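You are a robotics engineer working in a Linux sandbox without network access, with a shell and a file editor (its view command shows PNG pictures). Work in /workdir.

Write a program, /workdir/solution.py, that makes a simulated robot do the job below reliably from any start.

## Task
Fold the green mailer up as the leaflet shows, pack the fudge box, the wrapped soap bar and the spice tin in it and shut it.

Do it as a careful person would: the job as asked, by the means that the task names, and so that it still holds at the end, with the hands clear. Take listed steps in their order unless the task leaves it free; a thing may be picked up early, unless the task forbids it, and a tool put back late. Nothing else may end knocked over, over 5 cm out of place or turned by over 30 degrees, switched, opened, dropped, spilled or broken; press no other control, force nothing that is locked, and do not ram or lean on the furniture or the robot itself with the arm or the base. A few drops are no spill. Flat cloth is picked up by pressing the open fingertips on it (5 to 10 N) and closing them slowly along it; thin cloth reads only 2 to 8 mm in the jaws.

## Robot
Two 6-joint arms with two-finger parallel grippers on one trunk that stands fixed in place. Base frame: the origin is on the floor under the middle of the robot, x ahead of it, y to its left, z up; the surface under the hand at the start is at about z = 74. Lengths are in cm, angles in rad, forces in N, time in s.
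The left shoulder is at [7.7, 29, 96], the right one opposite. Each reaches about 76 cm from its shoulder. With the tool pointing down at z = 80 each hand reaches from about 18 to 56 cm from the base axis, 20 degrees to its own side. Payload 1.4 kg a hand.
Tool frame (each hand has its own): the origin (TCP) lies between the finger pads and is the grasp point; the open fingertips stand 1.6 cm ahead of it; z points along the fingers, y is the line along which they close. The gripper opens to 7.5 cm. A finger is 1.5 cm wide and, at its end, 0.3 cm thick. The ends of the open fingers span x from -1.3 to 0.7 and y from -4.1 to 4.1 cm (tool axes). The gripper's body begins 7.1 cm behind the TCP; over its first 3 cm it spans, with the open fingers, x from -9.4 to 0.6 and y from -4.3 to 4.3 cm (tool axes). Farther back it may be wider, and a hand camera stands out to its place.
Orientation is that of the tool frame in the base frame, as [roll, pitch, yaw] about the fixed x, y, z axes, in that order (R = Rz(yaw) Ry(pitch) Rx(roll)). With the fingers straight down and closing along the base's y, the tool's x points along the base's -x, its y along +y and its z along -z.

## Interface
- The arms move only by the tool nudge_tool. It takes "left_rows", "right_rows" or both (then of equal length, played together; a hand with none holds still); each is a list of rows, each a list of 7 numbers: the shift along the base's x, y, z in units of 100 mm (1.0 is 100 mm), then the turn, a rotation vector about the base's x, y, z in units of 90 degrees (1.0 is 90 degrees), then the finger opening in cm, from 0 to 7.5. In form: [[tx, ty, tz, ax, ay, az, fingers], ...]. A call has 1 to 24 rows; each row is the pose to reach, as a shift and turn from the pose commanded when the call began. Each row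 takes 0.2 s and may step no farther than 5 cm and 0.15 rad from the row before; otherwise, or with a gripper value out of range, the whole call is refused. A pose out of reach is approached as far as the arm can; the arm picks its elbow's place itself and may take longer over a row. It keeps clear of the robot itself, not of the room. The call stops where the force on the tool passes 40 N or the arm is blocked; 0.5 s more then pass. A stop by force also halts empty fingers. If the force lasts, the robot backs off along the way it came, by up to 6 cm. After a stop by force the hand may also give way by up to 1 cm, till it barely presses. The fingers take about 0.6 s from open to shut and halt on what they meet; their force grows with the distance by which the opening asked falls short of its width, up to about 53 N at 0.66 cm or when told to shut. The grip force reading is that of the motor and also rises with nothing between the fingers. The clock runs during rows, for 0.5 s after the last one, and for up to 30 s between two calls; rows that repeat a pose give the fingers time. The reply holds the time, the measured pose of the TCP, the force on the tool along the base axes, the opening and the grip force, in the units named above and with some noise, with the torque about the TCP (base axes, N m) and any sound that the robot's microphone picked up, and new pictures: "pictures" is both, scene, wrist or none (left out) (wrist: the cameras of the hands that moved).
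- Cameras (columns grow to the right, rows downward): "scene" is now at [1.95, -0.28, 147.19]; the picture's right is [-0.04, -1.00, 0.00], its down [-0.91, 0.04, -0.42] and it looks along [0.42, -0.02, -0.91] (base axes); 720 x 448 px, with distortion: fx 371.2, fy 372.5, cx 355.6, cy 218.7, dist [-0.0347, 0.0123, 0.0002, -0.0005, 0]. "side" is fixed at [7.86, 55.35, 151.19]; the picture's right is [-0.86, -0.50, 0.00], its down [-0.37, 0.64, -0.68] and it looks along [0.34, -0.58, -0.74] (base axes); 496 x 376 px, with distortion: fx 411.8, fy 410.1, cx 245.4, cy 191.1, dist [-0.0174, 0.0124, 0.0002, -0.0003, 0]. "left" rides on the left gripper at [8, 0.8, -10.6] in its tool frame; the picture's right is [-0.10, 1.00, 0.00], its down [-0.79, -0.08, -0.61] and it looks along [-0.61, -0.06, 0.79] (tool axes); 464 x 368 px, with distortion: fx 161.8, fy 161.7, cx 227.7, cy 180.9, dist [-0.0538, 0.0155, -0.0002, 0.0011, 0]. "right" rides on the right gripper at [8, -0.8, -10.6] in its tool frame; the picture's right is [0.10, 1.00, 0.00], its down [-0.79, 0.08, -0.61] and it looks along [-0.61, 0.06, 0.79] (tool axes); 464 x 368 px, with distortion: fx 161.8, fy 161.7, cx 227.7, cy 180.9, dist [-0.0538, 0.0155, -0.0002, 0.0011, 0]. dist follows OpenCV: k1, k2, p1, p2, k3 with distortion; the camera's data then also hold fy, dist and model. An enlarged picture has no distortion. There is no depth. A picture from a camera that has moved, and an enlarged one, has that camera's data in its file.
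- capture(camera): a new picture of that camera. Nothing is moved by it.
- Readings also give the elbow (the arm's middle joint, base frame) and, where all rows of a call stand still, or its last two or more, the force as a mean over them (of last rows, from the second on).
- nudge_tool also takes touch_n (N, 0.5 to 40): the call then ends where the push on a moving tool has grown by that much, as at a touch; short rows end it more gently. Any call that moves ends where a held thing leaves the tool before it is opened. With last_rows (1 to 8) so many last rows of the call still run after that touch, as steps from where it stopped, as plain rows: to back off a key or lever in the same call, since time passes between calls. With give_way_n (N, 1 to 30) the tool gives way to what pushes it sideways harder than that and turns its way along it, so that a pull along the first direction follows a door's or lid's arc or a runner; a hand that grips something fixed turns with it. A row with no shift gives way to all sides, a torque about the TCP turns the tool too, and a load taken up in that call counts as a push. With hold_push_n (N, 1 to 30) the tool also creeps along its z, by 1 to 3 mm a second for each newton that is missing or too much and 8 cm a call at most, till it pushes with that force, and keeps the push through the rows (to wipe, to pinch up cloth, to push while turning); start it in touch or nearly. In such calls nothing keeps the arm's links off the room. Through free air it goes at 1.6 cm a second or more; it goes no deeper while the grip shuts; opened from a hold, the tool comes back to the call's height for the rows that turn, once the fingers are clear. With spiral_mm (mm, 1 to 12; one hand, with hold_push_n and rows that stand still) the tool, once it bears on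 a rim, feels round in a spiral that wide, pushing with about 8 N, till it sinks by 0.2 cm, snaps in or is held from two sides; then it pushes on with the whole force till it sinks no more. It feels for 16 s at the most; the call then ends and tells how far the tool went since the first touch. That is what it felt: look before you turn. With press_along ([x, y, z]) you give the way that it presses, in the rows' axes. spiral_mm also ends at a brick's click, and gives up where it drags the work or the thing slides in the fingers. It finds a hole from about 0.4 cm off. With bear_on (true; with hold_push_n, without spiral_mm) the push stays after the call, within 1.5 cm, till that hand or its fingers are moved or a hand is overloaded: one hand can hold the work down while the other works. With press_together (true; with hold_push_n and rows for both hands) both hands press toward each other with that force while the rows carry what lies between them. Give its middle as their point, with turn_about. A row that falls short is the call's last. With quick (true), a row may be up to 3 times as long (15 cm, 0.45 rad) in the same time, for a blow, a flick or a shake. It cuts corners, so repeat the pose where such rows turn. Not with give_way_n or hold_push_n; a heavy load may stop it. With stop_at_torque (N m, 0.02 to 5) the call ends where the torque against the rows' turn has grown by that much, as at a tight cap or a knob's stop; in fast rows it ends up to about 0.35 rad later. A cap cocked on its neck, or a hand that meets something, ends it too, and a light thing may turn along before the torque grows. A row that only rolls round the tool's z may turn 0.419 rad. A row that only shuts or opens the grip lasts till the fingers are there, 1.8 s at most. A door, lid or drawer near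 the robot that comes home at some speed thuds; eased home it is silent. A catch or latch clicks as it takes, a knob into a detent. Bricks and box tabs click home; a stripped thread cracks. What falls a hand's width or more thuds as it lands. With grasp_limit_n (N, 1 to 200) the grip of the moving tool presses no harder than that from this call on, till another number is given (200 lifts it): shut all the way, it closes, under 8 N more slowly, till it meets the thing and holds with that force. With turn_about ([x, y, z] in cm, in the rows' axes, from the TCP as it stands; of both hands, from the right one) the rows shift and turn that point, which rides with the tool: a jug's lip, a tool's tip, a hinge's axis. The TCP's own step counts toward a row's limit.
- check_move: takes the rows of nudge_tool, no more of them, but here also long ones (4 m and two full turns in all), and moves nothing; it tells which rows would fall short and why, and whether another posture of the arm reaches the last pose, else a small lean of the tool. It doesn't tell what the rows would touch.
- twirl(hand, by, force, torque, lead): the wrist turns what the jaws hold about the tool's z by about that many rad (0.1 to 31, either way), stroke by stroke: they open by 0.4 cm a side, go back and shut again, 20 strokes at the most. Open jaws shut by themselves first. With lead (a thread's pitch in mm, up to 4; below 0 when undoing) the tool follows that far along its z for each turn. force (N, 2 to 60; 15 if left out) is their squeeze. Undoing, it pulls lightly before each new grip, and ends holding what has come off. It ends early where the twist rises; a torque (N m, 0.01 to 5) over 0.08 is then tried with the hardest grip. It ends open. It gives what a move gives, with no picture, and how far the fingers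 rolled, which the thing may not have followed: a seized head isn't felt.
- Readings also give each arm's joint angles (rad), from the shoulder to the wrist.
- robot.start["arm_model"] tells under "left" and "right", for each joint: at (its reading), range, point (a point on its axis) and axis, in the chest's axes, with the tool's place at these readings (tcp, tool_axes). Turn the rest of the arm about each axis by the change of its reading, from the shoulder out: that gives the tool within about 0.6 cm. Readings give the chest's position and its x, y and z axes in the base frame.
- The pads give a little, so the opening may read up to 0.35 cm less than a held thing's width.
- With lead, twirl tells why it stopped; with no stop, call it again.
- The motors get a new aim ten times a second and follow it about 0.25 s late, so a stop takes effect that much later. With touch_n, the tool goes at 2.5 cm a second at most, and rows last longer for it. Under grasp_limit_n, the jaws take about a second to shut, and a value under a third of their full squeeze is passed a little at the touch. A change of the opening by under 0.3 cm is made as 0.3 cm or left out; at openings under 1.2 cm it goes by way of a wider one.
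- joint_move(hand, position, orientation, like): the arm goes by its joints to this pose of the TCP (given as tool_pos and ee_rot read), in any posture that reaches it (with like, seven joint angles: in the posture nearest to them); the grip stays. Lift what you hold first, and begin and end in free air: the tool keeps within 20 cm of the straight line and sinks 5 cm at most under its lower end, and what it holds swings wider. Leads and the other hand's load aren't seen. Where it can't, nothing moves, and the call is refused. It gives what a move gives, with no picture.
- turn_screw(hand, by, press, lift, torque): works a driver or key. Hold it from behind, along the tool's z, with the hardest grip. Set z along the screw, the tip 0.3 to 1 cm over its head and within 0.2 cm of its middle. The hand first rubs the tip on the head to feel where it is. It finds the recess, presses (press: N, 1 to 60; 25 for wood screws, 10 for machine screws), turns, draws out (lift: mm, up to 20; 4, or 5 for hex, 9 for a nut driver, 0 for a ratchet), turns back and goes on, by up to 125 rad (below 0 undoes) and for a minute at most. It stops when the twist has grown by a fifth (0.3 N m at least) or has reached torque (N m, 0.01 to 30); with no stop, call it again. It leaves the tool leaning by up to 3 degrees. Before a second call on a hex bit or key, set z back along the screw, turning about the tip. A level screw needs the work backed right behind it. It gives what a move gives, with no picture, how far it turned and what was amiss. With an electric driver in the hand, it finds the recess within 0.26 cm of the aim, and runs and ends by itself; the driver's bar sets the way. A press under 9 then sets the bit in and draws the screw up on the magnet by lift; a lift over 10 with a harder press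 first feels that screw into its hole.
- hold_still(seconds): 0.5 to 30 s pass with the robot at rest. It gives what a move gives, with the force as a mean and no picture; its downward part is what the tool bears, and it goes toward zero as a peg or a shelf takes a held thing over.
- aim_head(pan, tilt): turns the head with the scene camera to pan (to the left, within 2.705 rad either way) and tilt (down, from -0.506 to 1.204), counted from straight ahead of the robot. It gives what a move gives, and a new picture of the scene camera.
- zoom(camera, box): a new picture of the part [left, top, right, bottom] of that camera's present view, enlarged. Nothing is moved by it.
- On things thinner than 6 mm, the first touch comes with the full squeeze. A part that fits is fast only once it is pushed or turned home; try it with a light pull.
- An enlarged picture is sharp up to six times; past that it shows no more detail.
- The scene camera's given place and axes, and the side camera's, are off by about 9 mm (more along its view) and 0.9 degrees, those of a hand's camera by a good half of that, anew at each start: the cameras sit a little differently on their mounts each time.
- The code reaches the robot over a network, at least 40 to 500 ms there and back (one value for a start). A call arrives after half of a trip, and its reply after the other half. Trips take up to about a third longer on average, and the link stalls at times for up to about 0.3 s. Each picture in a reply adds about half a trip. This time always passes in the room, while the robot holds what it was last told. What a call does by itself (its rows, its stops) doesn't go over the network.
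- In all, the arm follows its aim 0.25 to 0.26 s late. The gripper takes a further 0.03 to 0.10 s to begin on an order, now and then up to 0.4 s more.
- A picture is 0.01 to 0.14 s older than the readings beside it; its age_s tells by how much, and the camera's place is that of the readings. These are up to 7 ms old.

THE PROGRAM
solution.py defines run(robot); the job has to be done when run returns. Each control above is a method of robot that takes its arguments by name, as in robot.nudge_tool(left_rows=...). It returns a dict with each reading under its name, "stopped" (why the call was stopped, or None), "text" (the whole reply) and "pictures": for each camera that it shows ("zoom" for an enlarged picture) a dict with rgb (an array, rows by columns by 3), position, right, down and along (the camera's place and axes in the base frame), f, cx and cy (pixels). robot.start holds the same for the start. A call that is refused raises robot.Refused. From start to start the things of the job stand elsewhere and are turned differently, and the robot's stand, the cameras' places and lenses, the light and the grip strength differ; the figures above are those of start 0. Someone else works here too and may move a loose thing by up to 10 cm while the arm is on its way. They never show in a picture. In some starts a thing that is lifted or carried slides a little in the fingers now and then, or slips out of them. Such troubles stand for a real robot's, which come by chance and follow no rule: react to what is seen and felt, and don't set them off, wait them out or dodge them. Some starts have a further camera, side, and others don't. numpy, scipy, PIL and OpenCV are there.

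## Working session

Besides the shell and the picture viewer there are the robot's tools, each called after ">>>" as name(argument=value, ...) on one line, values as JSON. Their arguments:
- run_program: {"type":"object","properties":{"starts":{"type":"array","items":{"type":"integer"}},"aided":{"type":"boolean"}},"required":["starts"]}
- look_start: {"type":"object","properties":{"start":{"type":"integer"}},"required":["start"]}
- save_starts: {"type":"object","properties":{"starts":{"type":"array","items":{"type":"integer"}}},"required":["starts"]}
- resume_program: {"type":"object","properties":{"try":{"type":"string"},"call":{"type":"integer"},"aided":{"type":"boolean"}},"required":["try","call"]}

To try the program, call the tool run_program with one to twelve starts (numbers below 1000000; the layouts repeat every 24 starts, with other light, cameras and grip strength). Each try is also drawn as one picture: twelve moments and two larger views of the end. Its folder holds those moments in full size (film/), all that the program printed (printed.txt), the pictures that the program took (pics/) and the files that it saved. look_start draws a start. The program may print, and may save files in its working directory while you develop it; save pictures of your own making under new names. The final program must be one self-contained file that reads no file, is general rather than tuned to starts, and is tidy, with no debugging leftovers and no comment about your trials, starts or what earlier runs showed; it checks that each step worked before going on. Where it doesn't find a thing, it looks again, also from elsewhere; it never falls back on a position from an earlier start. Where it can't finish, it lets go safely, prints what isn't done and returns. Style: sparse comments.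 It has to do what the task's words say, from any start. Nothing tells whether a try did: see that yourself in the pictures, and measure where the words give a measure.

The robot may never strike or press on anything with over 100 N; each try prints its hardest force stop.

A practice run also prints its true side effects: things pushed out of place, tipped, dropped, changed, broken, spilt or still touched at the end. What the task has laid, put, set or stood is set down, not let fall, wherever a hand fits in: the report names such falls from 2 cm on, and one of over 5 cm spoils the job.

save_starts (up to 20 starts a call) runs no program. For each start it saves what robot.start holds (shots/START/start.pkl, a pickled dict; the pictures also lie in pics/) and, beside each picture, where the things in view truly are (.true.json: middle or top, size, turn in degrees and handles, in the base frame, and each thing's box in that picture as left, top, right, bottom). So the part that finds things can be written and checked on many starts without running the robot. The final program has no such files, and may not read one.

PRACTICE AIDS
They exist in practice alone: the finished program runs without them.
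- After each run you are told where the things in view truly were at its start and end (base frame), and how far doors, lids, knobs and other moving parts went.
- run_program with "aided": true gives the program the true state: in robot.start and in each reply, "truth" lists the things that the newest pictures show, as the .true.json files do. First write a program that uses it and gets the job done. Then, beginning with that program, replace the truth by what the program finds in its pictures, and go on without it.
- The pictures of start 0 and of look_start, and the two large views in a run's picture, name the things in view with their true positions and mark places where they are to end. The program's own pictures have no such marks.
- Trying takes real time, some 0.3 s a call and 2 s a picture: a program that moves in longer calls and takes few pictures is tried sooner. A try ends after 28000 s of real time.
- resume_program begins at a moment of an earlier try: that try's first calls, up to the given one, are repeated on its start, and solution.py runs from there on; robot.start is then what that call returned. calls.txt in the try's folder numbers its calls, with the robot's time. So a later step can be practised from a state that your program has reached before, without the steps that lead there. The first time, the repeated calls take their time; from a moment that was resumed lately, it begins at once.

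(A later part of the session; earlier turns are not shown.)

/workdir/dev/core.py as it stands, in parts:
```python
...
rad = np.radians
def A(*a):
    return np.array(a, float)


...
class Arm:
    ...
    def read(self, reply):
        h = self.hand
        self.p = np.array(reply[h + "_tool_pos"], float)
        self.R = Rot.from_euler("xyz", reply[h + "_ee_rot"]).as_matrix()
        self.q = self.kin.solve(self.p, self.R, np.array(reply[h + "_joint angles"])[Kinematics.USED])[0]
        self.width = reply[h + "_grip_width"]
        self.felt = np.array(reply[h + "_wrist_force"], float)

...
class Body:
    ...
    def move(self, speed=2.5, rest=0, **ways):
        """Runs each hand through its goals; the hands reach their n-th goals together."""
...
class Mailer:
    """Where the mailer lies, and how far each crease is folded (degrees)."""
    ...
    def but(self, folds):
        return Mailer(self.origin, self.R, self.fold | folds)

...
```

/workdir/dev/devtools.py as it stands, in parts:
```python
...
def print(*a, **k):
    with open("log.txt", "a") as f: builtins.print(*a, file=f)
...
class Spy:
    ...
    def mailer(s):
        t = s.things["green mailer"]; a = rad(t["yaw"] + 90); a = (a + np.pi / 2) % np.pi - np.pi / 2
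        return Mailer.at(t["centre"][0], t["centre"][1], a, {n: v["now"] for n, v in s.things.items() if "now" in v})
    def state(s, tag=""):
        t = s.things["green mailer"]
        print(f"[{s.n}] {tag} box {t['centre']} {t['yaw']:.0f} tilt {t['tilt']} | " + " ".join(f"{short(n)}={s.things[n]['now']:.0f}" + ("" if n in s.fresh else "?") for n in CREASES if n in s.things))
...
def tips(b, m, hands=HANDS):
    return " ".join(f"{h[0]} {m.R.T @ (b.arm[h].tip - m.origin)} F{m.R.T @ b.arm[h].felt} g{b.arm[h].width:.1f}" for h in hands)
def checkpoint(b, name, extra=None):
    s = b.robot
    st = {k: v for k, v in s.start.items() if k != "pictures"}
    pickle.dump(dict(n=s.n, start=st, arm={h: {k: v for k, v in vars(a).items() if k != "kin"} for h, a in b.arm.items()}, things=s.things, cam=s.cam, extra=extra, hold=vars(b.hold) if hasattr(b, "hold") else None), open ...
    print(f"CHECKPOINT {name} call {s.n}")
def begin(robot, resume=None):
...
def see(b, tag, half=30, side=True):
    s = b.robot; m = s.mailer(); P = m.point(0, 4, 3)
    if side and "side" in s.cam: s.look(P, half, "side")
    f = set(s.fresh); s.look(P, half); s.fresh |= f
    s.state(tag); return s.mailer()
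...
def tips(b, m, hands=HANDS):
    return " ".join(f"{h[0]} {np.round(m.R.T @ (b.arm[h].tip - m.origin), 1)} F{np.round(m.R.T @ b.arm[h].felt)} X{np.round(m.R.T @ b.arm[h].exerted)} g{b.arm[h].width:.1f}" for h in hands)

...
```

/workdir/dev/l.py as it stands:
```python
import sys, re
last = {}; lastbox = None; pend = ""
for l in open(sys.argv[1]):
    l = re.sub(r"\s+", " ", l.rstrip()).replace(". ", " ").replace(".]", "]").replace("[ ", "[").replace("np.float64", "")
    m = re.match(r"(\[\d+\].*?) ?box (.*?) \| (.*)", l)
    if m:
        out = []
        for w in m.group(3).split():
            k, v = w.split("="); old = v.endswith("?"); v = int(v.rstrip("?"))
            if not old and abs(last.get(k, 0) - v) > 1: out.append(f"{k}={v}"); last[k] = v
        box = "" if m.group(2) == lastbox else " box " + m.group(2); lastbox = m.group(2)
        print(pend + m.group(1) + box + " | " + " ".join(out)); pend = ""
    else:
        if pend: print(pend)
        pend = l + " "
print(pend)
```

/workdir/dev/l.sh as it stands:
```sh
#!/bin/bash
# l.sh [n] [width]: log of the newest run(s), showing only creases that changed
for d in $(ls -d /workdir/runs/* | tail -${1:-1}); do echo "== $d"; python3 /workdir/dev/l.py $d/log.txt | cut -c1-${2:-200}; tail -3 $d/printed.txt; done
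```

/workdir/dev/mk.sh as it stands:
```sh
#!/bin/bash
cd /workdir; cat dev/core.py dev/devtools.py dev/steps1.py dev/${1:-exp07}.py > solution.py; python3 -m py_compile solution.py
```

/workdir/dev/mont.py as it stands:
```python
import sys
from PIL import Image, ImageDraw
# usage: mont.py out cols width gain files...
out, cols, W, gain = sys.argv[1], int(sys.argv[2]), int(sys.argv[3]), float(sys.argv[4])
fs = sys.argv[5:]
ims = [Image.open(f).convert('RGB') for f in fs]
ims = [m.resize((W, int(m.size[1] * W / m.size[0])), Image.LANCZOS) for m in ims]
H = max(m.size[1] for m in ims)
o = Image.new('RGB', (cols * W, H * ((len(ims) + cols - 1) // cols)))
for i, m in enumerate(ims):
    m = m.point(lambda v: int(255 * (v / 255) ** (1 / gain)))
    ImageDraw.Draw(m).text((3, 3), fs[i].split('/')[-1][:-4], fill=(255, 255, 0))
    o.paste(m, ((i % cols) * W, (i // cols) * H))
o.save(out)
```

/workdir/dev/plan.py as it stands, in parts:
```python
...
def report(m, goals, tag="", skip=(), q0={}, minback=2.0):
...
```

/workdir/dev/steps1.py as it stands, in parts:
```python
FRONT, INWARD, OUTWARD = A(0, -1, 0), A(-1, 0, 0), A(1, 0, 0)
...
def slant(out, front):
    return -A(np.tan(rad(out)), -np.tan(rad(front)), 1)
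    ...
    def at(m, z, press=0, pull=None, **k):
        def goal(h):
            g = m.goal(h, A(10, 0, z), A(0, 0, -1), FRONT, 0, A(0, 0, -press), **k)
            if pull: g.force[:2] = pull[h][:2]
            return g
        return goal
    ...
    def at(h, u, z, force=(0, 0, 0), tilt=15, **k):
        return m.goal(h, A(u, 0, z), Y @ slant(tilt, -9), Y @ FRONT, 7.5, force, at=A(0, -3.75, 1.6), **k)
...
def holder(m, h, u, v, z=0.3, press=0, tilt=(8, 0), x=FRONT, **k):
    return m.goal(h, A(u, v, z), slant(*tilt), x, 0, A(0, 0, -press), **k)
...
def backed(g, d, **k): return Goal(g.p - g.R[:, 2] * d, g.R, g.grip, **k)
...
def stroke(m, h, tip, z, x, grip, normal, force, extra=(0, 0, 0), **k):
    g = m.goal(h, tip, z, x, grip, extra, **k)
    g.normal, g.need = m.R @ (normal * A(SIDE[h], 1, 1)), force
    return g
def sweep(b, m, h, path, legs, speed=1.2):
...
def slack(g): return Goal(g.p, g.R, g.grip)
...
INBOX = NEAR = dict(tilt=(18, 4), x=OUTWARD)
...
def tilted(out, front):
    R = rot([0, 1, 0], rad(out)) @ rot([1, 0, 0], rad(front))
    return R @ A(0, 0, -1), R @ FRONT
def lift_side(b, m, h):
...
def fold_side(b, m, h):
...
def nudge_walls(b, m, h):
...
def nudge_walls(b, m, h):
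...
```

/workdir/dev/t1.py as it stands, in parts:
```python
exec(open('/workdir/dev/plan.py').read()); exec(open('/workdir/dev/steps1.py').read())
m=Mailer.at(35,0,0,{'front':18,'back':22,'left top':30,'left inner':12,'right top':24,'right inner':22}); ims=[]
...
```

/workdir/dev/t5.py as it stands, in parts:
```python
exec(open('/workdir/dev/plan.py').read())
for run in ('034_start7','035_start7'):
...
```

>>> resume_program(try="044_start7", call=109, aided=true)

```text
start 7: the program ran to its end; ended at 290 s after 27 calls; force stops 0; side effects: gift box is still touched; picture: runs/045_start7/film.png
truly, at the start (base frame, cm): green mailer middle [36.7, -3.3, 74.1], turned -53.0 degrees; fudge box middle [35.0, -34.4, 75.0], turned -104.0 degrees; green mailer inside top [37.0, -3.1, 74.3], turned -53.0 degrees; wrapped soap bar middle [49.4, -33.0, 75.0], turned -94.0 degrees; spice tin middle [44.8, 30.7, 75.0], turned -104.0 degrees; green mailer right front ear middle [37.0, -18.1, 74.1], turned to -0.0 degrees (shut 90.0, open 0.0); green mailer front wall middle [29.7, -8.5, 74.1], turned to 0.0 degrees (shut 90.0, open 0.0); green mailer right outer wall middle [44.4, -13.7, 74.1], turned to -0.0 degrees (shut 90.0, open 0.0); green mailer right wall top middle [46.4, -16.4, 74.1], turned to 0.0 degrees (shut 90.0, open 0.0); green mailer left outer wall middle [28.9, 7.0, 74.1], turned to -0.0 degrees (shut 90.0, open 0.0); green mailer left wall top middle [26.9, 9.7, 74.1], turned to 0.0 degrees (shut 90.0, open 0.0); green mailer right inner wall middle [48.4, -19.1, 74.1], turned to 0.0 degrees (shut 90.0, open 0.0); green mailer left front ear middle [22.6, 1.2, 74.1], turned to -0.0 degrees (shut 90.0, open 0.0);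 green mailer left inner wall middle [24.9, 12.4, 74.1], turned to 0.0 degrees (shut 90.0, open 0.0); green mailer left back ear middle [36.3, 11.4, 74.1], turned to 0.0 degrees (shut 90.0, open 0.0); green mailer back wall middle [43.6, 1.9, 74.1], turned to -0.0 degrees (shut 90.0, open 0.0)
truly, at the end (base frame, cm): green mailer middle [36.0, -1.1, 74.1], turned -90.0 degrees; fudge box middle [35.0, -34.4, 75.0], turned -104.0 degrees; green mailer inside top [36.4, -1.1, 74.3], turned -90.0 degrees; wrapped soap bar middle [49.4, -33.0, 75.0], turned -94.0 degrees; spice tin middle [44.8, 30.7, 75.0], turned -104.0 degrees; green mailer right inner wall middle [35.9, -13.8, 81.6], turned to 66.1 degrees (shut 90.0, open 0.0); green mailer left outer wall middle [36.0, 11.8, 74.1], turned to -0.0 degrees (shut 90.0, open 0.0); green mailer left front ear middle [29.6, 10.8, 77.0], turned to -13.6 degrees (shut 90.0, open 0.0); green mailer front wall middle [30.1, -1.1, 77.2], turned to 86.1 degrees (shut 90.0, open 0.0); green mailer right front ear middle [32.5, -10.9, 77.2], turned to 82.5 degrees (shut 90.0, open 0.0); green mailer right wall top middle [35.9, -15.3, 78.9], turned to 12.9 degrees (shut 90.0, open 0.0); green mailer right back ear middle [40.2, -11.4, 77.6], turned to 70.8 degrees (shut 90.0, open 0.0); green mailer right outer wall middle [35.9, -13.1, 76.4], turned to 46.4 degrees (shut 90.0, open 0.0); green mailer right lid wing middle [44.4, -12.0, 85.5], turned to 19.8 degrees (shut 90.0, open 0.0); green mailer left back ear middle [43.0, 10.8, 76.8], turned to -10.5 degrees (shut 90.0, open 0.0); green mailer left wall top middle [36.0, 15.2, 74.2], turned to 1.1 degrees (shut 90.0, open 0.0)
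truly, parts that move: green mailer right front ear turns from 90 (shut) to 0 (open) degrees: -0 at the start, -13.3 to 139.6 on the way, 82.5 at the end; green mailer front wall turns from 90 (shut) to 0 (open) degrees: 0 at the start, 0 to 92.6 on the way, 86.1 at the end; green mailer right outer wall turns from 90 (shut) to 0 (open) degrees: -0 at the start, -2.4 to 94.3 on the way, 46.4 at the end; green mailer right wall top turns from 90 (shut) to 0 (open) degrees: 0 at the start, -1.7 to 28.4 on the way, 12.9 at the end; green mailer left outer wall turns from 90 (shut) to 0 (open) degrees: -0 at the start, -2.6 to 0.1 on the way, -0 at the end; green mailer left wall top turns from 90 (shut) to 0 (open) degrees: 0 at the start, 0 to 2.2 on the way, 1.1 at the end; green mailer right inner wall turns from 90 (shut) to 0 (open) degrees: 0 at the start, 0 to 118.5 on the way, 66.1 at the end; green mailer left front ear turns from 90 (shut) to 0 (open) degrees: -0 at the start, -13.6 to -0 on the way, -13.6 at the end
```

```bash
cd /workdir; dev/l.sh 1 220; ls runs/045_start7/pics/*.png
```

```text
== /workdir/runs/045_start7
l [-5.6 -1 0.2] F[-2 0 23] X[0 1 -20] g0.0 r [6.1 -7.1 4.7] F[3 -7 5] X[-1 5 -3] g0.0 [111] box [36.7, -0.6, 74.1] -85 tilt 0 | front=93 back=71 LI=37 LFE=-13 LBE=-14 RFE=71 RBE=65
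l [-5.5 -1.1 0.2] F[-2 -0 24] X[0 1 -20] g0.0 r [11.3 2.7 9.2] F[-1 6 -2] X[1 -3 2] g7.5 [115] box [36.4, -0.7, 74.1] -87 tilt 0 | front=87 back=92 lid=-5 RI=39 RW=26
[118] nudged | back=86 lid=-1 RW=20
CHECKPOINT nudged call 118 
l [-5.5 -1 0.2] F[-2 -1 24] X[0 1 -20] g0.0 r [18.4 -0.2 2.2] F[2 -0 3] X[0 0 -0] g0.2 [120] | RI=47
l [-5.5 -1 0.2] F[-1 -1 26] X[0 1 -20] g0.0 r [9.8 -0.2 9.5] F[3 0 0] X[-2 -0 1] g0.2 [121] box [36.4, -0.8, 74.1] -88 tilt 0 | front=77 back=72 RO=90 RT=-2 RI=4 RFE=90 RBE=90
l [-5.5 -1 0.2] F[-1 -2 24] X[0 1 -20] g0.0 r [16.1 -0.4 13.1] F[1 -1 -1] X[-0 1 -1] g4.6 [122] box [36.3, -0.8, 74.1] -88 tilt 0 | RT=0 RI=24 RFE=72
CHECKPOINT lifted call 122 
l [-5.5 -1 0.2] F[-1 -1 24] X[0 1 -20] g0.0 r [11.8 -1 5.3] F[2 -1 2] X[-2 1 -1] g4.6 [124] | front=75 RO=88 RT=4 RI=34 RFE=89
l [-5.5 -1 0.2] F[-1 -1 24] X[0 1 -20] g0.0 r [9.7 -0.5 6.3] F[2 -0 -0] X[-3 1 -3] g4.6 [125] | RO=94 RT=9 RI=52 RFE=107 RBE=103
l [-5.5 -1 0.2] F[-1 -1 24] X[0 1 -20] g0.0 r [7.8 -0.4 5.9] F[1 -0 0] X[-1 -0 -2] g4.6 [126] | RT=13 RI=76 RFE=105
l [-5.5 -1 0.2] F[-2 -2 25] X[0 1 -20] g0.0 r [8.1 -0.6 4.1] F[2 -1 2] X[-1 -1 -1] g4.3 [127] | RO=90 RI=112 RFE=89 RBE=89
l [-5.5 -1 0.2] F[-1 -2 26] X[0 1 -20] g0.0 r [8.3 -0.6 3.7] F[1 -1 8] X[-1 2 -9] g3.9 [128] | RT=15 RI=118 RFE=92 RBE=92
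l [-5.5 -1 0.2] F[-2 -1 25] X[0 1 -20] g0.0 r [8.7 -0.5 3.5] F[5 -5 16] X[-1 4 -14] g3.1 [129] | RT=22 RFE=90 RBE=90
l [-5.5 -1 0.2] F[-2 -1 26] X[0 1 -20] g0.0 r [9 -0.3 3.5] F[2 -3 10] X[-0 4 -12] g2.9 [130] box [36.4, -0.8, 74.1] -88 tilt 0 | RT=28 RI=116
[132] pinched | 
CHECKPOINT pinched call 132 
 >>[133] stopped in row 9 (right hand): the held thing left the tool; the commanded pose is now the measured one [136] side box [36.0, -1.1, 74.1] -90 tilt 0 | front=86 LBE=-10 RO=46 RT=13 RI=66 RFE=82 RBE=71
CHECKPOINT side call 136 
runs/045_start7/pics/144_zoom.png
runs/045_start7/pics/155_zoom.png
runs/045_start7/pics/170_zoom.png
runs/045_start7/pics/171_zoom.png
runs/045_start7/pics/174_zoom.png
runs/045_start7/pics/175_zoom.png
```

```bash
cd /workdir; python3 dev/mont.py pics/m.png 2 640 1.5 runs/045_start7/pics/{155,170,171,175}_zoom.png
```

```text
(no output)
```

View /workdir/pics/m.png

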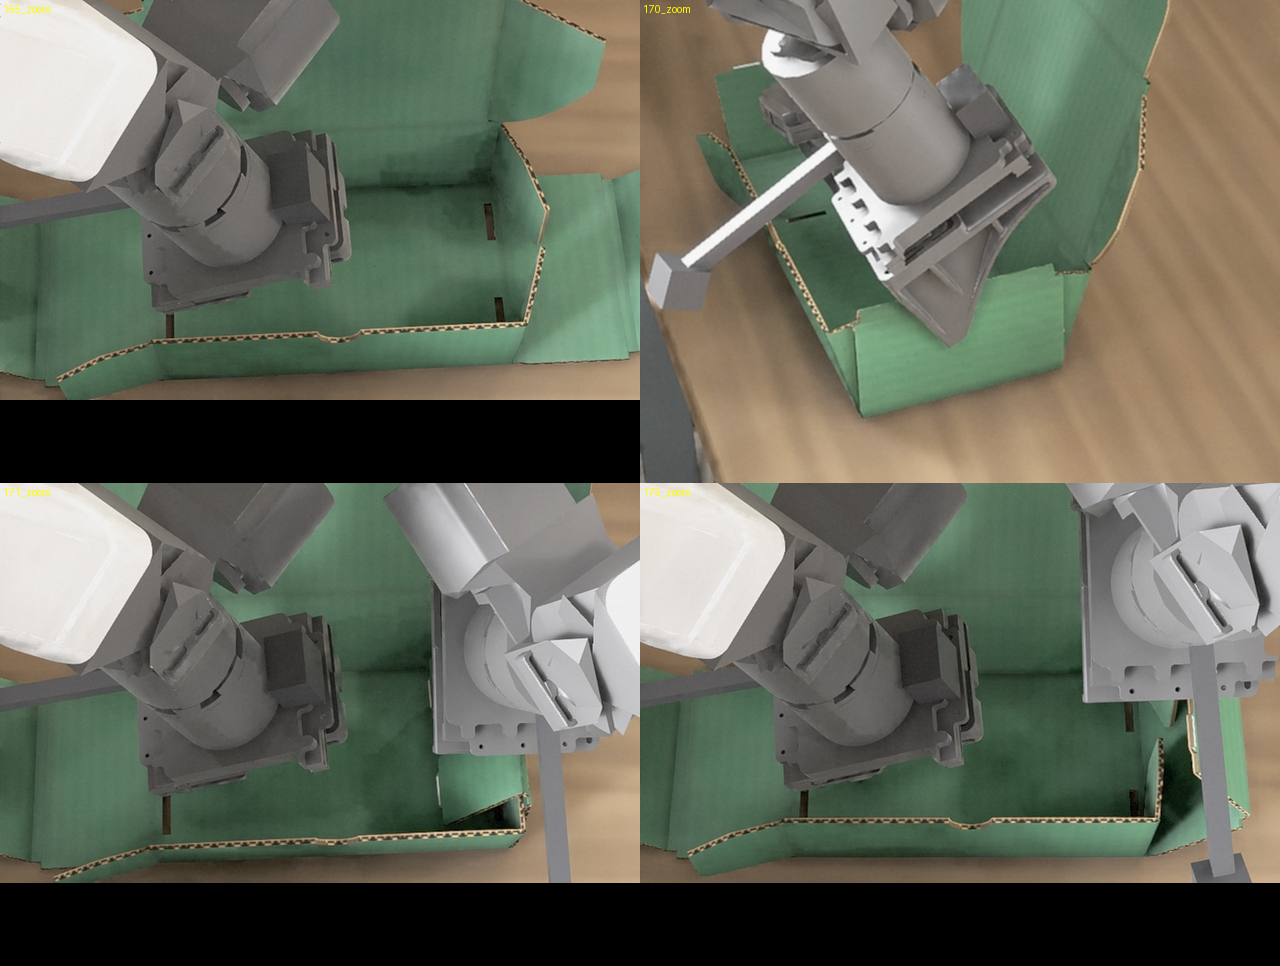

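```bash
cd /workdir
cat >> dev/steps1.py <<'EOF'
def ear_sweep(m, h, wall, deg, d=3.8, gap=0, give=1, **k):
    s = 1 if wall == "back" else -1
    w = rad(m.fold[wall] + np.interp(deg, [0, 20, 60, 100, 140, 175], [0, 10, 8, 0, -8, -16]) * give); e = rad(deg)
    up, inner = A(0, s * np.cos(w), np.sin(w)), A(0, -s * np.sin(w), np.cos(w))
    along, normal = OUTWARD * np.cos(e) + inner * np.sin(e), inner * np.cos(e) - OUTWARD * np.sin(e)
    tip = A(9.5, s * 5.65, 0.15) + up * np.interp(deg, [90, 150], [2.2, 1.5]) + along * d - normal * (0.6 + gap)
    if wall == "back":
        z, x = slant(np.interp(deg, [0, 90, 170], [42, 33, 36]), np.interp(deg, [-30, 10, 90, 170], [-15, 0, 36, 40])), FRONT
    else:
        a = rad(np.clip(deg, 30, 90))
        z, x = slant(np.interp(deg, [-30, 0, 90], [5, 10, 25]), np.interp(deg, [0, 90, 170], [10, 12, 5])), A(-np.cos(a), -np.sin(a), 0)
    return stroke(m, h, tip, z, x, 0, normal, np.interp(deg, [130, 175], [2, 3]), **k)
def fold_ear(b, m, h, wall):
    e0 = m.fold[f"{h} {wall} ear"]
    g = slack(ear_sweep(m, h, wall, e0, gap=1.5))
    b.move(speed=3, **{h: [backed(g, 8, by_joints=True), g]})
    sweep(b, m, h, lambda d: ear_sweep(m, h, wall, d), ((e0, 20, 45), (70, 90, 115, 135), (155, 170), (182, 182)))
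    see(b, "ear flat", 18)
    gs = [slack(ear_sweep(m, h, wall, d, give=0)) for d in (150, 125, 100, 78)]
    b.move(speed=2, **{h: gs + [backed(gs[-1], 8)]})
EOF
cat > dev/t3.py <<'EOF'
exec(open('/workdir/dev/plan.py').read()); exec(open('/workdir/dev/steps1.py').read())
m=Mailer.at(36.7,0,0,{'front':80,'back':80,'lid':0,'left inner':40,'right inner':40,'right wing':17})
H=lambda k:holder(k,'left',5.5,-0.7,**INBOX)
for w in ('back','front'):
  for d in (90,135,155,178):
    k=m.but({f'right {w} ear':d, w:80+np.interp(d, [0, 20, 60, 100, 140, 175], [0, 10, 8, 0, -8, -16])}|({'right back ear':90} if w=='front' else {'right front ear':-13})); report(k,{'left':H(k),'right':ear_sweep(k,'right',w,d,give=0)},f'{w}{d}')
EOF
python3 dev/t3.py | cut -d'|' -f1,3,4
cat > dev/exp07.py <<'EOF'

def run(robot):
    b, s, _ = begin(robot, ("044_start7", "held"))
    m = s.mailer()
    fold_ear(b, m, "right", "back"); m = see(b, "ear", 18, side=False)
    fold_ear(b, m, "right", "front"); m = see(b, "ears", 18, side=False); checkpoint(b, "ears")
    nudge_walls(b, m, "right"); m = see(b, "nudged", 18, side=False); checkpoint(b, "nudged")
    lift_side(b, m, "right"); checkpoint(b, "lifted"); fold_side(b, m, "right"); m = see(b, "side", 18); checkpoint(b, "side")
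EOF
dev/mk.sh
```

```text
back90 | r ik0.0 j2:0.55 tab6.0 x22..43 right wing:0.3,right back ear:1.1 | hands 8.8
back135 | r ik0.0 j2:0.60 tab5.3 x23..43 right wing:1.0,right back ear:1.6 | hands 6.1
back155 | r ik0.0 j2:0.64 tab4.8 x24..44 right wing:1.0,right front ear:1.2 | hands 5.2
back178 | r ik0.0 j2:0.70 tab4.1 x25..46 right front ear:-0.2,front:-0.0 | hands 4.9
front90 | r ik0.0 j2:0.80 tab7.8 x21..42 right wing:0.5,right front ear:0.8 | hands 8.3
front135 | r ik0.0 j2:0.87 tab7.7 x21..42 right front ear:0.6,right wing:0.7 | hands 5.5
front155 | r ik0.0 j2:0.87 tab7.4 x20..41 right front ear:0.7,right wing:1.6 | hands 4.6
front178 | r ik0.0 j2:0.84 tab6.9 x19..40 right front ear:0.6,front:0.7 | hands 4.0
```

```bash
cd /workdir; sed -i 's/\[42, 33, 36\]), np.interp(deg, \[-30, 10, 90, 170\], \[-15, 0, 36, 40\])/[42, 33, 36]), np.interp(deg, [-30, 10, 90, 170], [-15, 0, 36, 32])/' dev/steps1.py; python3 dev/t3.py | cut -d'|' -f1,3,4 | head -4; dev/mk.sh
```

```text
back90 | r ik0.0 j2:0.55 tab6.0 x22..43 right wing:0.3,right back ear:1.1 | hands 8.8
back135 | r ik0.0 j2:0.67 tab5.8 x24..44 right wing:0.1,right back ear:1.4 | hands 6.3
back155 | r ik0.0 j2:0.74 tab5.4 x25..45 right wing:-0.1,right front ear:1.1 | hands 5.6
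back178 | r ik0.0 j2:0.82 tab4.9 x26..47 right front ear:-0.2,right wing:-0.1 | hands 5.1
```

>>> resume_program(try="044_start7", call=99, aided=true)

```text
start 7: the program ran to its end; ended at 296 s after 44 calls; force stops 0; side effects: gift box is still touched; picture: runs/046_start7/film.png
truly, at the start (base frame, cm): green mailer middle [36.7, -3.3, 74.1], turned -53.0 degrees; fudge box middle [35.0, -34.4, 75.0], turned -104.0 degrees; green mailer inside top [37.0, -3.1, 74.3], turned -53.0 degrees; wrapped soap bar middle [49.4, -33.0, 75.0], turned -94.0 degrees; spice tin middle [44.8, 30.7, 75.0], turned -104.0 degrees; green mailer right front ear middle [37.0, -18.1, 74.1], turned to -0.0 degrees (shut 90.0, open 0.0); green mailer front wall middle [29.7, -8.5, 74.1], turned to 0.0 degrees (shut 90.0, open 0.0); green mailer right outer wall middle [44.4, -13.7, 74.1], turned to -0.0 degrees (shut 90.0, open 0.0); green mailer right wall top middle [46.4, -16.4, 74.1], turned to 0.0 degrees (shut 90.0, open 0.0); green mailer left outer wall middle [28.9, 7.0, 74.1], turned to -0.0 degrees (shut 90.0, open 0.0); green mailer left wall top middle [26.9, 9.7, 74.1], turned to 0.0 degrees (shut 90.0, open 0.0); green mailer right inner wall middle [48.4, -19.1, 74.1], turned to 0.0 degrees (shut 90.0, open 0.0); green mailer left front ear middle [22.6, 1.2, 74.1], turned to -0.0 degrees (shut 90.0, open 0.0); green mailer left inner wall middle [24.9, 12.4, 74.1], turned to 0.0 degrees (shut 90.0, open 0.0); green mailer left back ear middle [36.3, 11.4, 74.1], turned to 0.0 degrees (shut 90.0, open 0.0); green mailer back wall middle [43.6, 1.9, 74.1], turned to -0.0 degrees (shut 90.0, open 0.0)
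truly, at the end (base frame, cm): green mailer middle [36.5, -0.7, 74.1], turned -87.0 degrees; fudge box middle [35.0, -34.4, 75.0], turned -104.0 degrees; green mailer inside top [36.9, -0.7, 74.3], turned -87.0 degrees; wrapped soap bar middle [49.6, -31.3, 75.0], turned -94.0 degrees; spice tin middle [44.8, 30.7, 75.0], turned -104.0 degrees; green mailer right inner wall middle [37.2, -12.0, 81.2], turned to 67.2 degrees (shut 90.0, open 0.0); green mailer left outer wall middle [35.8, 12.2, 74.1], turned to 0.0 degrees (shut 90.0, open 0.0); green mailer right wall top middle [37.3, -14.4, 79.2], turned to 27.9 degrees (shut 90.0, open 0.0); green mailer left front ear middle [29.4, 10.9, 77.0], turned to -13.1 degrees (shut 90.0, open 0.0); green mailer right front ear middle [33.6, -10.3, 77.3], turned to 90.0 degrees (shut 90.0, open 0.0); green mailer front wall middle [30.6, -1.0, 77.2], turned to 84.6 degrees (shut 90.0, open 0.0); green mailer right lid wing middle [44.3, -11.1, 85.7], turned to 15.2 degrees (shut 90.0, open 0.0); green mailer right outer wall middle [37.2, -12.4, 76.5], turned to 50.6 degrees (shut 90.0, open 0.0); green mailer left back ear middle [42.4, 11.6, 76.9], turned to -10.0 degrees (shut 90.0, open 0.0); green mailer right back ear middle [40.7, -10.0, 77.4], turned to 88.8 degrees (shut 90.0, open 0.0); green mailer back wall middle [42.7, -0.3, 77.2], turned to 80.3 degrees (shut 90.0, open 0.0)
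truly, parts that move: green mailer right front ear turns from 90 (shut) to 0 (open) degrees: -0 at the start, -13.3 to 172 on the way, 90 at the end; green mailer front wall turns from 90 (shut) to 0 (open) degrees: 0 at the start, 0 to 92.4 on the way, 84.6 at the end; green mailer right outer wall turns from 90 (shut) to 0 (open) degrees: -0 at the start, -2.4 to 94.2 on the way, 50.6 at the end; green mailer right wall top turns from 90 (shut) to 0 (open) degrees: 0 at the start, -1.6 to 54.6 on the way, 27.9 at the end; green mailer left outer wall turns from 90 (shut) to 0 (open) degrees: -0 at the start, -2.6 to 0.1 on the way, 0 at the end; green mailer left wall top turns from 90 (shut) to 0 (open) degrees: 0 at the start, 0 to 2.2 on the way, 1.1 at the end; green mailer right inner wall turns from 90 (shut) to 0 (open) degrees: 0 at the start, 0 to 123.3 on the way, 67.2 at the end; green mailer left front ear turns from 90 (shut) to 0 (open) degrees: -0 at the start, -13.3 to -0 on the way, -13.1 at the end
```

```bash
cd /workdir; dev/l.sh 1 220 | sed 's/^l \[[^r]* r / r /; s/gain \(...\) l .* g0.0 r /g\1 r /'; ls runs/046_start7/pics/*.png
```

```text
== /workdir/runs/046_start7
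(-14.1, 20, 45) g0.8 r [12.6 1.5 1.8] F[3 2 -1] X[-1 1 1] g0.0 [101] box [36.7, -0.5, 74.1] -85 tilt 0 | front=82 back=80 LFE=-13 LBE=-14 RI=40 RFE=-13 RBE=57
(70, 90, 115, 135) g1.5 r [7.4 3.5 2.9] F[1 -3 2] X[-2 2 -2] g0.0 [102] box [36.7, -0.6, 74.1] -85 tilt 0 | back=70 RBE=132 RW=18
(155, 170) g1.1 r [6.4 6.3 2.4] F[1 -3 1] X[-2 2 -2] g0.0 [103] box [36.7, -0.5, 74.1] -85 tilt 0 | back=53 LBE=-7 RBE=172 RW=10
(182, 182) g1.1 r [6.4 6.9 2 ] F[2 -4 2] X[-2 2 -3] g0.0 [104] | back=39 LBE=-4
[106] ear flat | 
[108] ear box [36.7, -0.6, 74.1] -85 tilt 0 | back=60 LBE=-9 RBE=97
(-13.2, 20, 45) g0.8 r [12.3 -3 2.5] F[1 -3 0] X[-0 1 1] g0.0 [110] | front=90 RFE=49
(70, 90, 115, 135) g0.8 r [7.1 -3.4 2.6] F[2 -2 0] X[-1 -1 -1] g0.0 [111] | front=83 RFE=143
(155, 170) g0.8 r [6 -5.3 2 ] F[0 3 1] X[-1 -2 -1] g0.0 [112] | front=68 LI=37 RFE=172
(182, 182) g0.9 r [5.6 -5.2 1.6] F[1 5 1] X[1 -3 1] g0.0 [113] | 
[115] ear flat | 
[117] ears | RFE=97
CHECKPOINT ears call 117 
 r [6.1 -7 4.7] F[1 -6 4] X[-1 5 -4] g0.0 [119] | front=92
 r [11.4 2.8 9.3] F[-0 6 -2] X[0 -3 2] g7.5 [123] box [36.4, -0.7, 74.1] -87 tilt 0 | front=87 back=92 lid=-5 RI=38 RW=23
[126] nudged | back=80 lid=-1 RW=15
CHECKPOINT nudged call 126 
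 r [18.3 -0.3 2.2] F[2 -0 3] X[-0 1 -0] g0.2 [128] | RI=48
 r [9.8 -0.4 9.4] F[3 0 -1] X[-2 0 1] g0.2 [129] | RO=91 RT=-2 RI=4
 r [16.2 -0.3 13 ] F[0 -1 -2] X[0 1 -0] g4.6 [130] | RO=43 RT=1 RI=26
CHECKPOINT lifted call 130 
 r [11.8 -1.1 5.2] F[2 -0 1] X[-2 1 -1] g4.6 [132] | RO=88 RT=3 RI=30
 r [10.9 -1 5.6] F[10 -4 6] X[-10 4 -8] g4.6 [133] box [36.5, -0.7, 74.1] -87 tilt 0 | front=85 RO=94 RT=19 RI=38 RFE=156 RBE=120
 r [7.9 -0.6 5.7] F[1 0 -0] X[-1 -0 -1] g4.6 [134] | RO=92 RT=38 RI=54 RFE=114 RBE=100
 r [8 -0.7 4.1] F[1 -1 1] X[-0 -1 -2] g4.3 [135] | RT=48 RI=75 RFE=102 RBE=97
 r [8.5 -0.9 2.8] F[1 -0 1] X[-0 -0 -2] g3.9 [136] | RO=88 RI=95 RFE=93 RBE=90
 r [9 -1 2] F[1 -2 2] X[-0 1 -3] g2.5 [137] | RO=90 RI=113 RFE=91
 r [9.7 -0.9 1.9] F[-1 2 -0] X[1 -0 -0] g1.1 [138] | RT=53 RI=123
[140] pinched | RT=55
CHECKPOINT pinched call 140 [143] side | RO=51 RT=28 RI=67
CHECKPOINT side call 143 
runs/046_start7/pics/132_zoom.png
runs/046_start7/pics/139_zoom.png
runs/046_start7/pics/140_zoom.png
runs/046_start7/pics/143_zoom.png
runs/046_start7/pics/150_zoom.png
runs/046_start7/pics/151_zoom.png
runs/046_start7/pics/153_zoom.png
runs/046_start7/pics/163_zoom.png
runs/046_start7/pics/178_zoom.png
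runs/046_start7/pics/179_zoom.png
runs/046_start7/pics/181_zoom.png
runs/046_start7/pics/182_zoom.png
```

```bash
cd /workdir; python3 dev/mont.py pics/m.png 2 640 1.5 runs/046_start7/pics/{163,178,179,182}_zoom.png
```

```text
(no output)
```

View /workdir/pics/m.png

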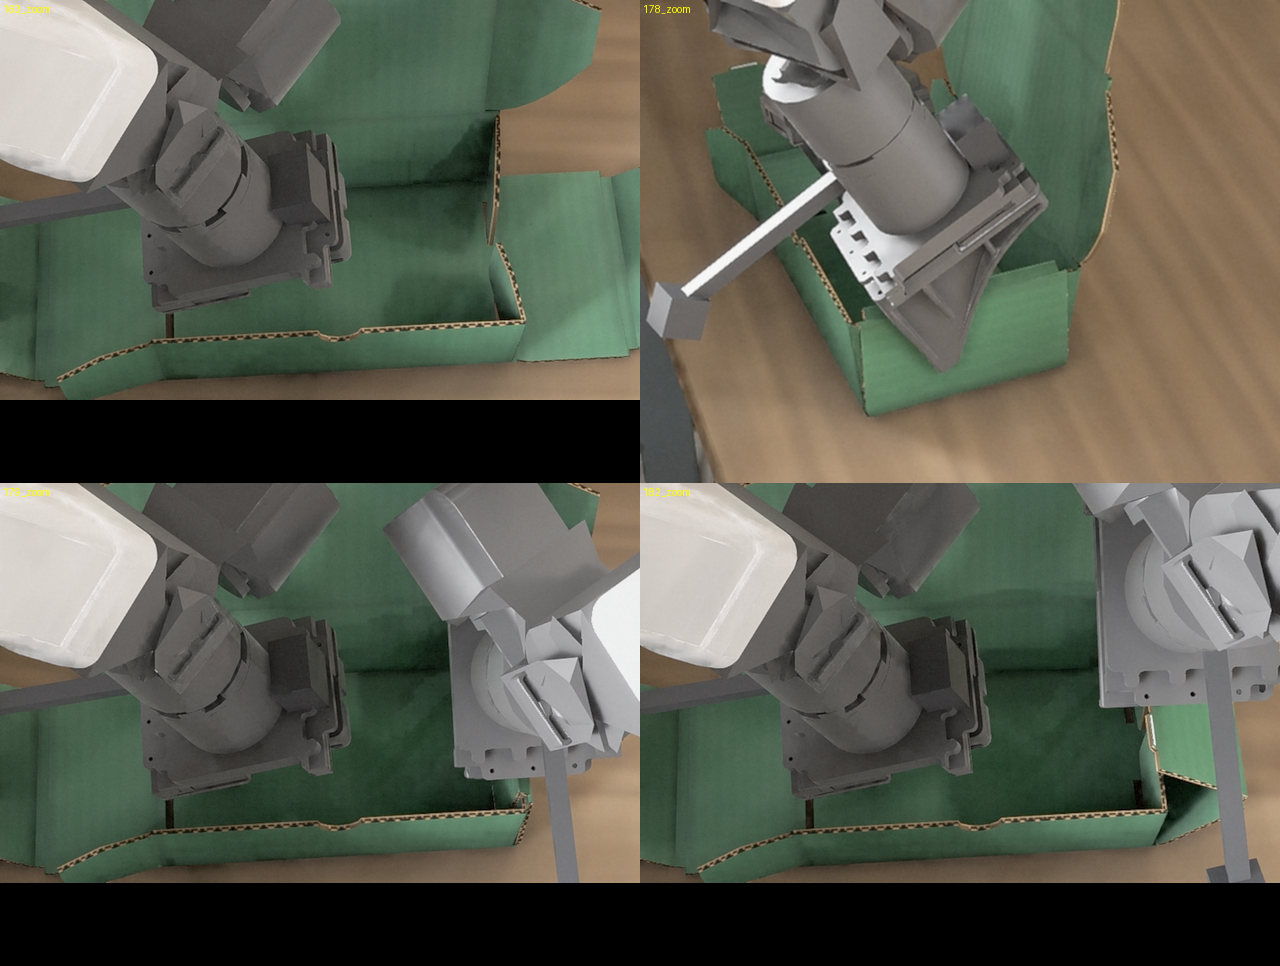

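```bash
cd /workdir; cat >> dev/steps1.py <<'EOF'
def fold_ear(b, m, h, wall):
    e0 = m.fold[f"{h} {wall} ear"]
    g = slack(ear_sweep(m, h, wall, e0, gap=1.5))
    b.move(speed=3, **{h: [backed(g, 8, by_joints=True), g]})
    sweep(b, m, h, lambda d: ear_sweep(m, h, wall, d), ((e0, 20, 45, 70), (90, 115, 135), (150, 162)))
    gs = [slack(ear_sweep(m, h, wall, d, give=0)) for d in (150, 125, 100, 78)]
    b.move(speed=2, **{h: gs + [backed(gs[-1], 8)]})
def fold_side(b, m, h):
    def at(u, z, out, grip, fu=0, fz=0):
        return m.goal(h, A(u, -0.6, z), *tilted(out, 27), grip, A(fu, 0, fz), at=A(0, -grip / 2, 1.6))
    b.move(speed=3, **{h: [at(23, 9, 40, 4.5), at(20.5, 3.5, 55, 4.5)]})
    for leg in ([(13.6, 3.4, 55, 4.5, -1.5, 0)], [(12, 4.2, 42, 4.5, -1.5, -1)], [(10.6, 4.4, 28, 4.5, -1.5, -2)], [(10.3, 3.8, 10, 4.5, -1, -4)], [(10.1, 3, 3, 3.8, 0, -4)], [(10.1, 2.2, 0, 2.5, 0, -3)], [(10.1, 2.2, 0, 1.3, 0, -2)] * 3):
        b.move(speed=1, **{h: [at(*p) for p in leg]}); print(tips(b, m)); b.robot.state()
    checkpoint(b, "pinched")
    for grip, fz in ((0.9, -8), (0, -2), (0, -14), (0, -24)):
        g = at(9.95, 2.2, 0, 0.9, 0, fz); g.grip = grip
        b.move(speed=1, rest=4, **{h: [g]}); print(grip, tips(b, m), b.reply[h + "_gripper_force"]); b.robot.state()
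    see(b, "pinched", 18)
    b.move(speed=1, **{h: [at(10.1, 2.2, 0, 1), at(10.8, 2.2, 0, 2.5), at(10.8, 10, 0, 2.5)]})
EOF
cat > dev/l.sh <<'EOF'
#!/bin/bash
# l.sh [n] [width]: log of the newest run(s), showing only creases that changed; HOLD=1 keeps the left hand's numbers
for d in $(ls -d /workdir/runs/* | tail -${1:-1}); do echo "== $d"; python3 /workdir/dev/l.py $d/log.txt | if [ -z "$HOLD" ]; then sed 's/l \[[^g]* g0.0 r /r /'; else cat; fi | cut -c1-${2:-200}; tail -3 $d/printed.txt; done
EOF
dev/mk.sh
```

```text
(no output)
```

>>> resume_program(try="044_start7", call=99, aided=true)

```text
start 7: the program crashed; ended at 297 s after 42 calls; force stops 0; side effects: gift box is still touched; gift box right side is still touched; gift box right inner is still touched; picture: runs/047_start7/film.png
truly, at the start (base frame, cm): green mailer middle [36.7, -3.3, 74.1], turned -53.0 degrees; fudge box middle [35.0, -34.4, 75.0], turned -104.0 degrees; green mailer inside top [37.0, -3.1, 74.3], turned -53.0 degrees; wrapped soap bar middle [49.4, -33.0, 75.0], turned -94.0 degrees; spice tin middle [44.8, 30.7, 75.0], turned -104.0 degrees; green mailer right front ear middle [37.0, -18.1, 74.1], turned to -0.0 degrees (shut 90.0, open 0.0); green mailer front wall middle [29.7, -8.5, 74.1], turned to 0.0 degrees (shut 90.0, open 0.0); green mailer right outer wall middle [44.4, -13.7, 74.1], turned to -0.0 degrees (shut 90.0, open 0.0); green mailer right wall top middle [46.4, -16.4, 74.1], turned to 0.0 degrees (shut 90.0, open 0.0); green mailer left outer wall middle [28.9, 7.0, 74.1], turned to -0.0 degrees (shut 90.0, open 0.0); green mailer left wall top middle [26.9, 9.7, 74.1], turned to 0.0 degrees (shut 90.0, open 0.0); green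 mailer right inner wall middle [48.4, -19.1, 74.1], turned to 0.0 degrees (shut 90.0, open 0.0); green mailer left front ear middle [22.6, 1.2, 74.1], turned to -0.0 degrees (shut 90.0, open 0.0); green mailer left inner wall middle [24.9, 12.4, 74.1], turned to 0.0 degrees (shut 90.0, open 0.0); green mailer left back ear middle [36.3, 11.4, 74.1], turned to 0.0 degrees (shut 90.0, open 0.0); green mailer back wall middle [43.6, 1.9, 74.1], turned to -0.0 degrees (shut 90.0, open 0.0)
truly, at the end (base frame, cm): green mailer middle [36.4, -0.8, 74.2], turned -88.0 degrees; fudge box middle [35.0, -34.4, 75.0], turned -104.0 degrees; green mailer inside top [36.8, -0.8, 74.3], turned -88.0 degrees; wrapped soap bar middle [49.4, -32.8, 75.0], turned -94.0 degrees; spice tin middle [44.8, 30.7, 75.0], turned -104.0 degrees; green mailer right inner wall middle [36.8, -10.0, 77.6], turned to 121.7 degrees (shut 90.0, open 0.0); green mailer right outer wall middle [36.8, -10.6, 77.2], turned to 90.5 degrees (shut 90.0, open 0.0); green mailer right front ear middle [33.4, -10.4, 77.3], turned to 89.9 degrees (shut 90.0, open 0.0); green mailer right wall top middle [36.8, -10.2, 80.4], turned to 57.8 degrees (shut 90.0, open 0.0); green mailer right back ear middle [40.2, -10.1, 77.3], turned to 89.9 degrees (shut 90.0, open 0.0); green mailer left outer wall middle [35.9, 12.1, 74.2], turned to -0.0 degrees (shut 90.0, open 0.0); green mailer left front ear middle [29.4, 10.9, 77.0], turned to -13.1 degrees (shut 90.0, open 0.0); green mailer front wall middle [30.5, -1.0, 77.2], turned to 84.9 degrees (shut 90.0, open 0.0); green mailer left back ear middle [42.4, 11.4, 77.0], turned to -13.8 degrees (shut 90.0, open 0.0); green mailer back wall middle [42.3, -0.5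, 77.2], turned to 84.4 degrees (shut 90.0, open 0.0); green mailer left wall top middle [35.7, 15.5, 74.2], turned to 1.1 degrees (shut 90.0, open 0.0)
truly, parts that move: green mailer right front ear turns from 90 (shut) to 0 (open) degrees: -0 at the start, -13.3 to 172 on the way, 89.9 at the end; green mailer front wall turns from 90 (shut) to 0 (open) degrees: 0 at the start, 0 to 92.4 on the way, 84.9 at the end; green mailer right outer wall turns from 90 (shut) to 0 (open) degrees: -0 at the start, -0 to 91.1 on the way, 90.5 at the end; green mailer right wall top turns from 90 (shut) to 0 (open) degrees: 0 at the start, -1.5 to 57.8 on the way, 57.8 at the end; green mailer left outer wall turns from 90 (shut) to 0 (open) degrees: -0 at the start, -0 to -0 on the way, -0 at the end; green mailer left wall top turns from 90 (shut) to 0 (open) degrees: 0 at the start, 0 to 1.1 on the way, 1.1 at the end; green mailer right inner wall turns from 90 (shut) to 0 (open) degrees: 0 at the start, 0 to 132.8 on the way, 121.7 at the end; green mailer left front ear turns from 90 (shut) to 0 (open) degrees: -0 at the start, -13.3 to -0 on the way, -13.1 at the end
Traceback (most recent call last):
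  File "solution.py", line 727, in run
    lift_side(b, m, "right"); checkpoint(b, "lifted"); fold_side(b, m, "right"); m = see(b, "side", 18); checkpoint(b, "side")
                                                       ~~~~~~~~~^^^^^^^^^^^^^^^
  File "solution.py", line 717, in fold_side
    b.move(speed=1, rest=4, **{h: [g]}); print(grip, tips(b, m), b.reply[h + "_gripper_force"]); b.robot.state()
    ~~~~~~^^^^^^^^^^^^^^^^^^^^^^^^^^^^^
  File "solution.py", line 195, in move
    return self.send({h: r + r[-1:] * rest for h, r in rows.items()}, **options)
           ~~~~~~~~~^^^^^^^^^^^^^^^^^^^^^^^^^^^^^^^^^^^^^^^^^^^^^^^^^^^^^^^^^^^^
  File "solution.py", line 421, in _strict
    see(b, "ABORT"); raise RuntimeError("stopped")
                     ^^^^^^^^^^^^^^^^^^^^^^^^^^^^^
RuntimeError: stopped
```

```bash
cd /workdir; dev/l.sh 1 220; ls runs/047_start7/pics/*.png | tail -4
```

```text
== /workdir/runs/047_start7
(-14.1, 20, 45, 70) gain 0.8 r [11 1 2.1] F[2 2 -1] X[-1 1 1] g0.0 [101] box [36.7, -0.5, 74.1] -85 tilt 0 | front=82 back=80 LFE=-13 LBE=-14 RI=40 RFE=-13 RBE=77
(90, 115, 135) gain 0.8 r [7.1 3.3 2.9] F[0 -3 2] X[-1 1 -0] g0.0 [102] box [36.7, -0.6, 74.1] -85 tilt 0 | back=70 RBE=134 RW=18
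(150, 162) gain 1.2 r [6.4 5 2.4] F[2 -3 1] X[-2 2 -2] g0.0 [103] | back=68 lid=-2 RBE=165 RW=0
[105] ear | RBE=85
(-13.2, 20, 45, 70) gain 0.8 r [11.1 -2.3 2.7] F[1 -2 0] X[-1 1 -0] g0.0 [107] | front=89 RFE=68
(90, 115, 135) gain 1.0 r [7.2 -3.4 2.8] F[2 0 0] X[-2 -1 -2] g0.0 [108] | front=83 RFE=141
(150, 162) gain 0.8 r [6.3 -5.4 2.2] F[1 2 1] X[-2 -1 -2] g0.0 [109] | front=67 LI=37 RFE=172
[111] ears | front=69 RFE=90
CHECKPOINT ears call 111 
r [6.1 -6.9 4.9] F[3 -7 5] X[-1 5 -5] g0.0 [113] | front=92
r [11.2 2.6 9.1] F[0 5 -3] X[1 -3 3] g7.5 [117] box [36.4, -0.7, 74.1] -88 tilt 0 | front=87 back=92 lid=-5 RW=20
[120] nudged box [36.3, -0.8, 74.1] -88 tilt 0 | back=86 lid=-1 RW=16
CHECKPOINT nudged call 120 
r [18.3 -0.2 2.2] F[2 0 3] X[1 0 0] g0.2 [122] box [36.4, -0.8, 74.1] -88 tilt 0 | RT=2 RI=47
r [9.7 -0.1 9.4] F[4 -1 -1] X[-2 -1 1] g0.2 [123] box [36.4, -0.8, 74.1] -87 tilt 0 | RO=90 RT=-2 RI=5 RBE=90
r [16.1 -0.1 13.1] F[-1 0 -1] X[0 0 -0] g4.6 [124] box [36.3, -0.8, 74.1] -88 tilt 0 | RO=43 RT=0 RI=24
CHECKPOINT lifted call 124 
r [12.2 -1.1 5.3] F[1 -1 2] X[-2 1 -1] g4.6 [126] | back=84 RO=85 RT=2 RI=30
r [10.7 -0.7 6 ] F[4 -2 2] X[-7 3 -7] g4.6 [127] box [36.4, -0.8, 74.1] -88 tilt 0 | RO=91 RT=13 RI=55 RFE=106 RBE=99
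r [8.2 -0.4 5.9] F[0 1 1] X[-1 0 -3] g4.6 [128] | front=85 RI=78 RFE=99 RBE=97
r [8.2 -0.7 4 ] F[1 -0 2] X[-1 -0 -3] g4.3 [129] | RO=89 RI=113 RFE=90 RBE=89
r [8.5 -1 2.6] F[0 -0 1] X[0 -1 -1] g3.9 [130] | RT=10 RI=132
 >>[131] stopped in row 2 (right hand): the held thing left the tool; the commanded pose is now the measured one 
r [9.1 -1 2.4] F[1 -2 6] X[-1 2 -6] g2.4 [132] | RT=26
 >>[133] stopped in row 3 (right hand): the held thing left the tool; the commanded pose is now the measured one 
r [9.7 -0.7 2.2] F[-2 0 3] X[-0 1 -3] g1.3 [134] | RT=51 RI=122
CHECKPOINT pinched call 134 
 >>[135] stopped in row 4 (right hand): the held thing left the tool; the commanded pose is now the measured one 
0.9 r [9.8 -0.8 2.1] F[-0 1 6] X[-0 0 -8] g0.8 55.7 [136] | RT=57
0 r [9.8 -0.7 2.2] F[1 0 2] X[-0 0 -3] g0.8 56.1 [137] box [36.4, -0.8, 74.2] -88 tilt 0 | 
0 r [9.9 -0.9 2.1] F[0 2 12] X[-1 0 -14] g0.8 56.0 [138] | 
 >>[139] right hand out of reach, approached as far as the arm can: row 2 (row 2: the arm would meet the robot's body; short by 0.7 cm and 0.017 rad) [141] ABORT | 

    see(b, "ABORT"); raise RuntimeError("stopped")
                     ^^^^^^^^^^^^^^^^^^^^^^^^^^^^^
RuntimeError: stopped
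runs/047_start7/pics/147_zoom.png
runs/047_start7/pics/157_zoom.png
runs/047_start7/pics/180_zoom.png
runs/047_start7/pics/181_zoom.png
```

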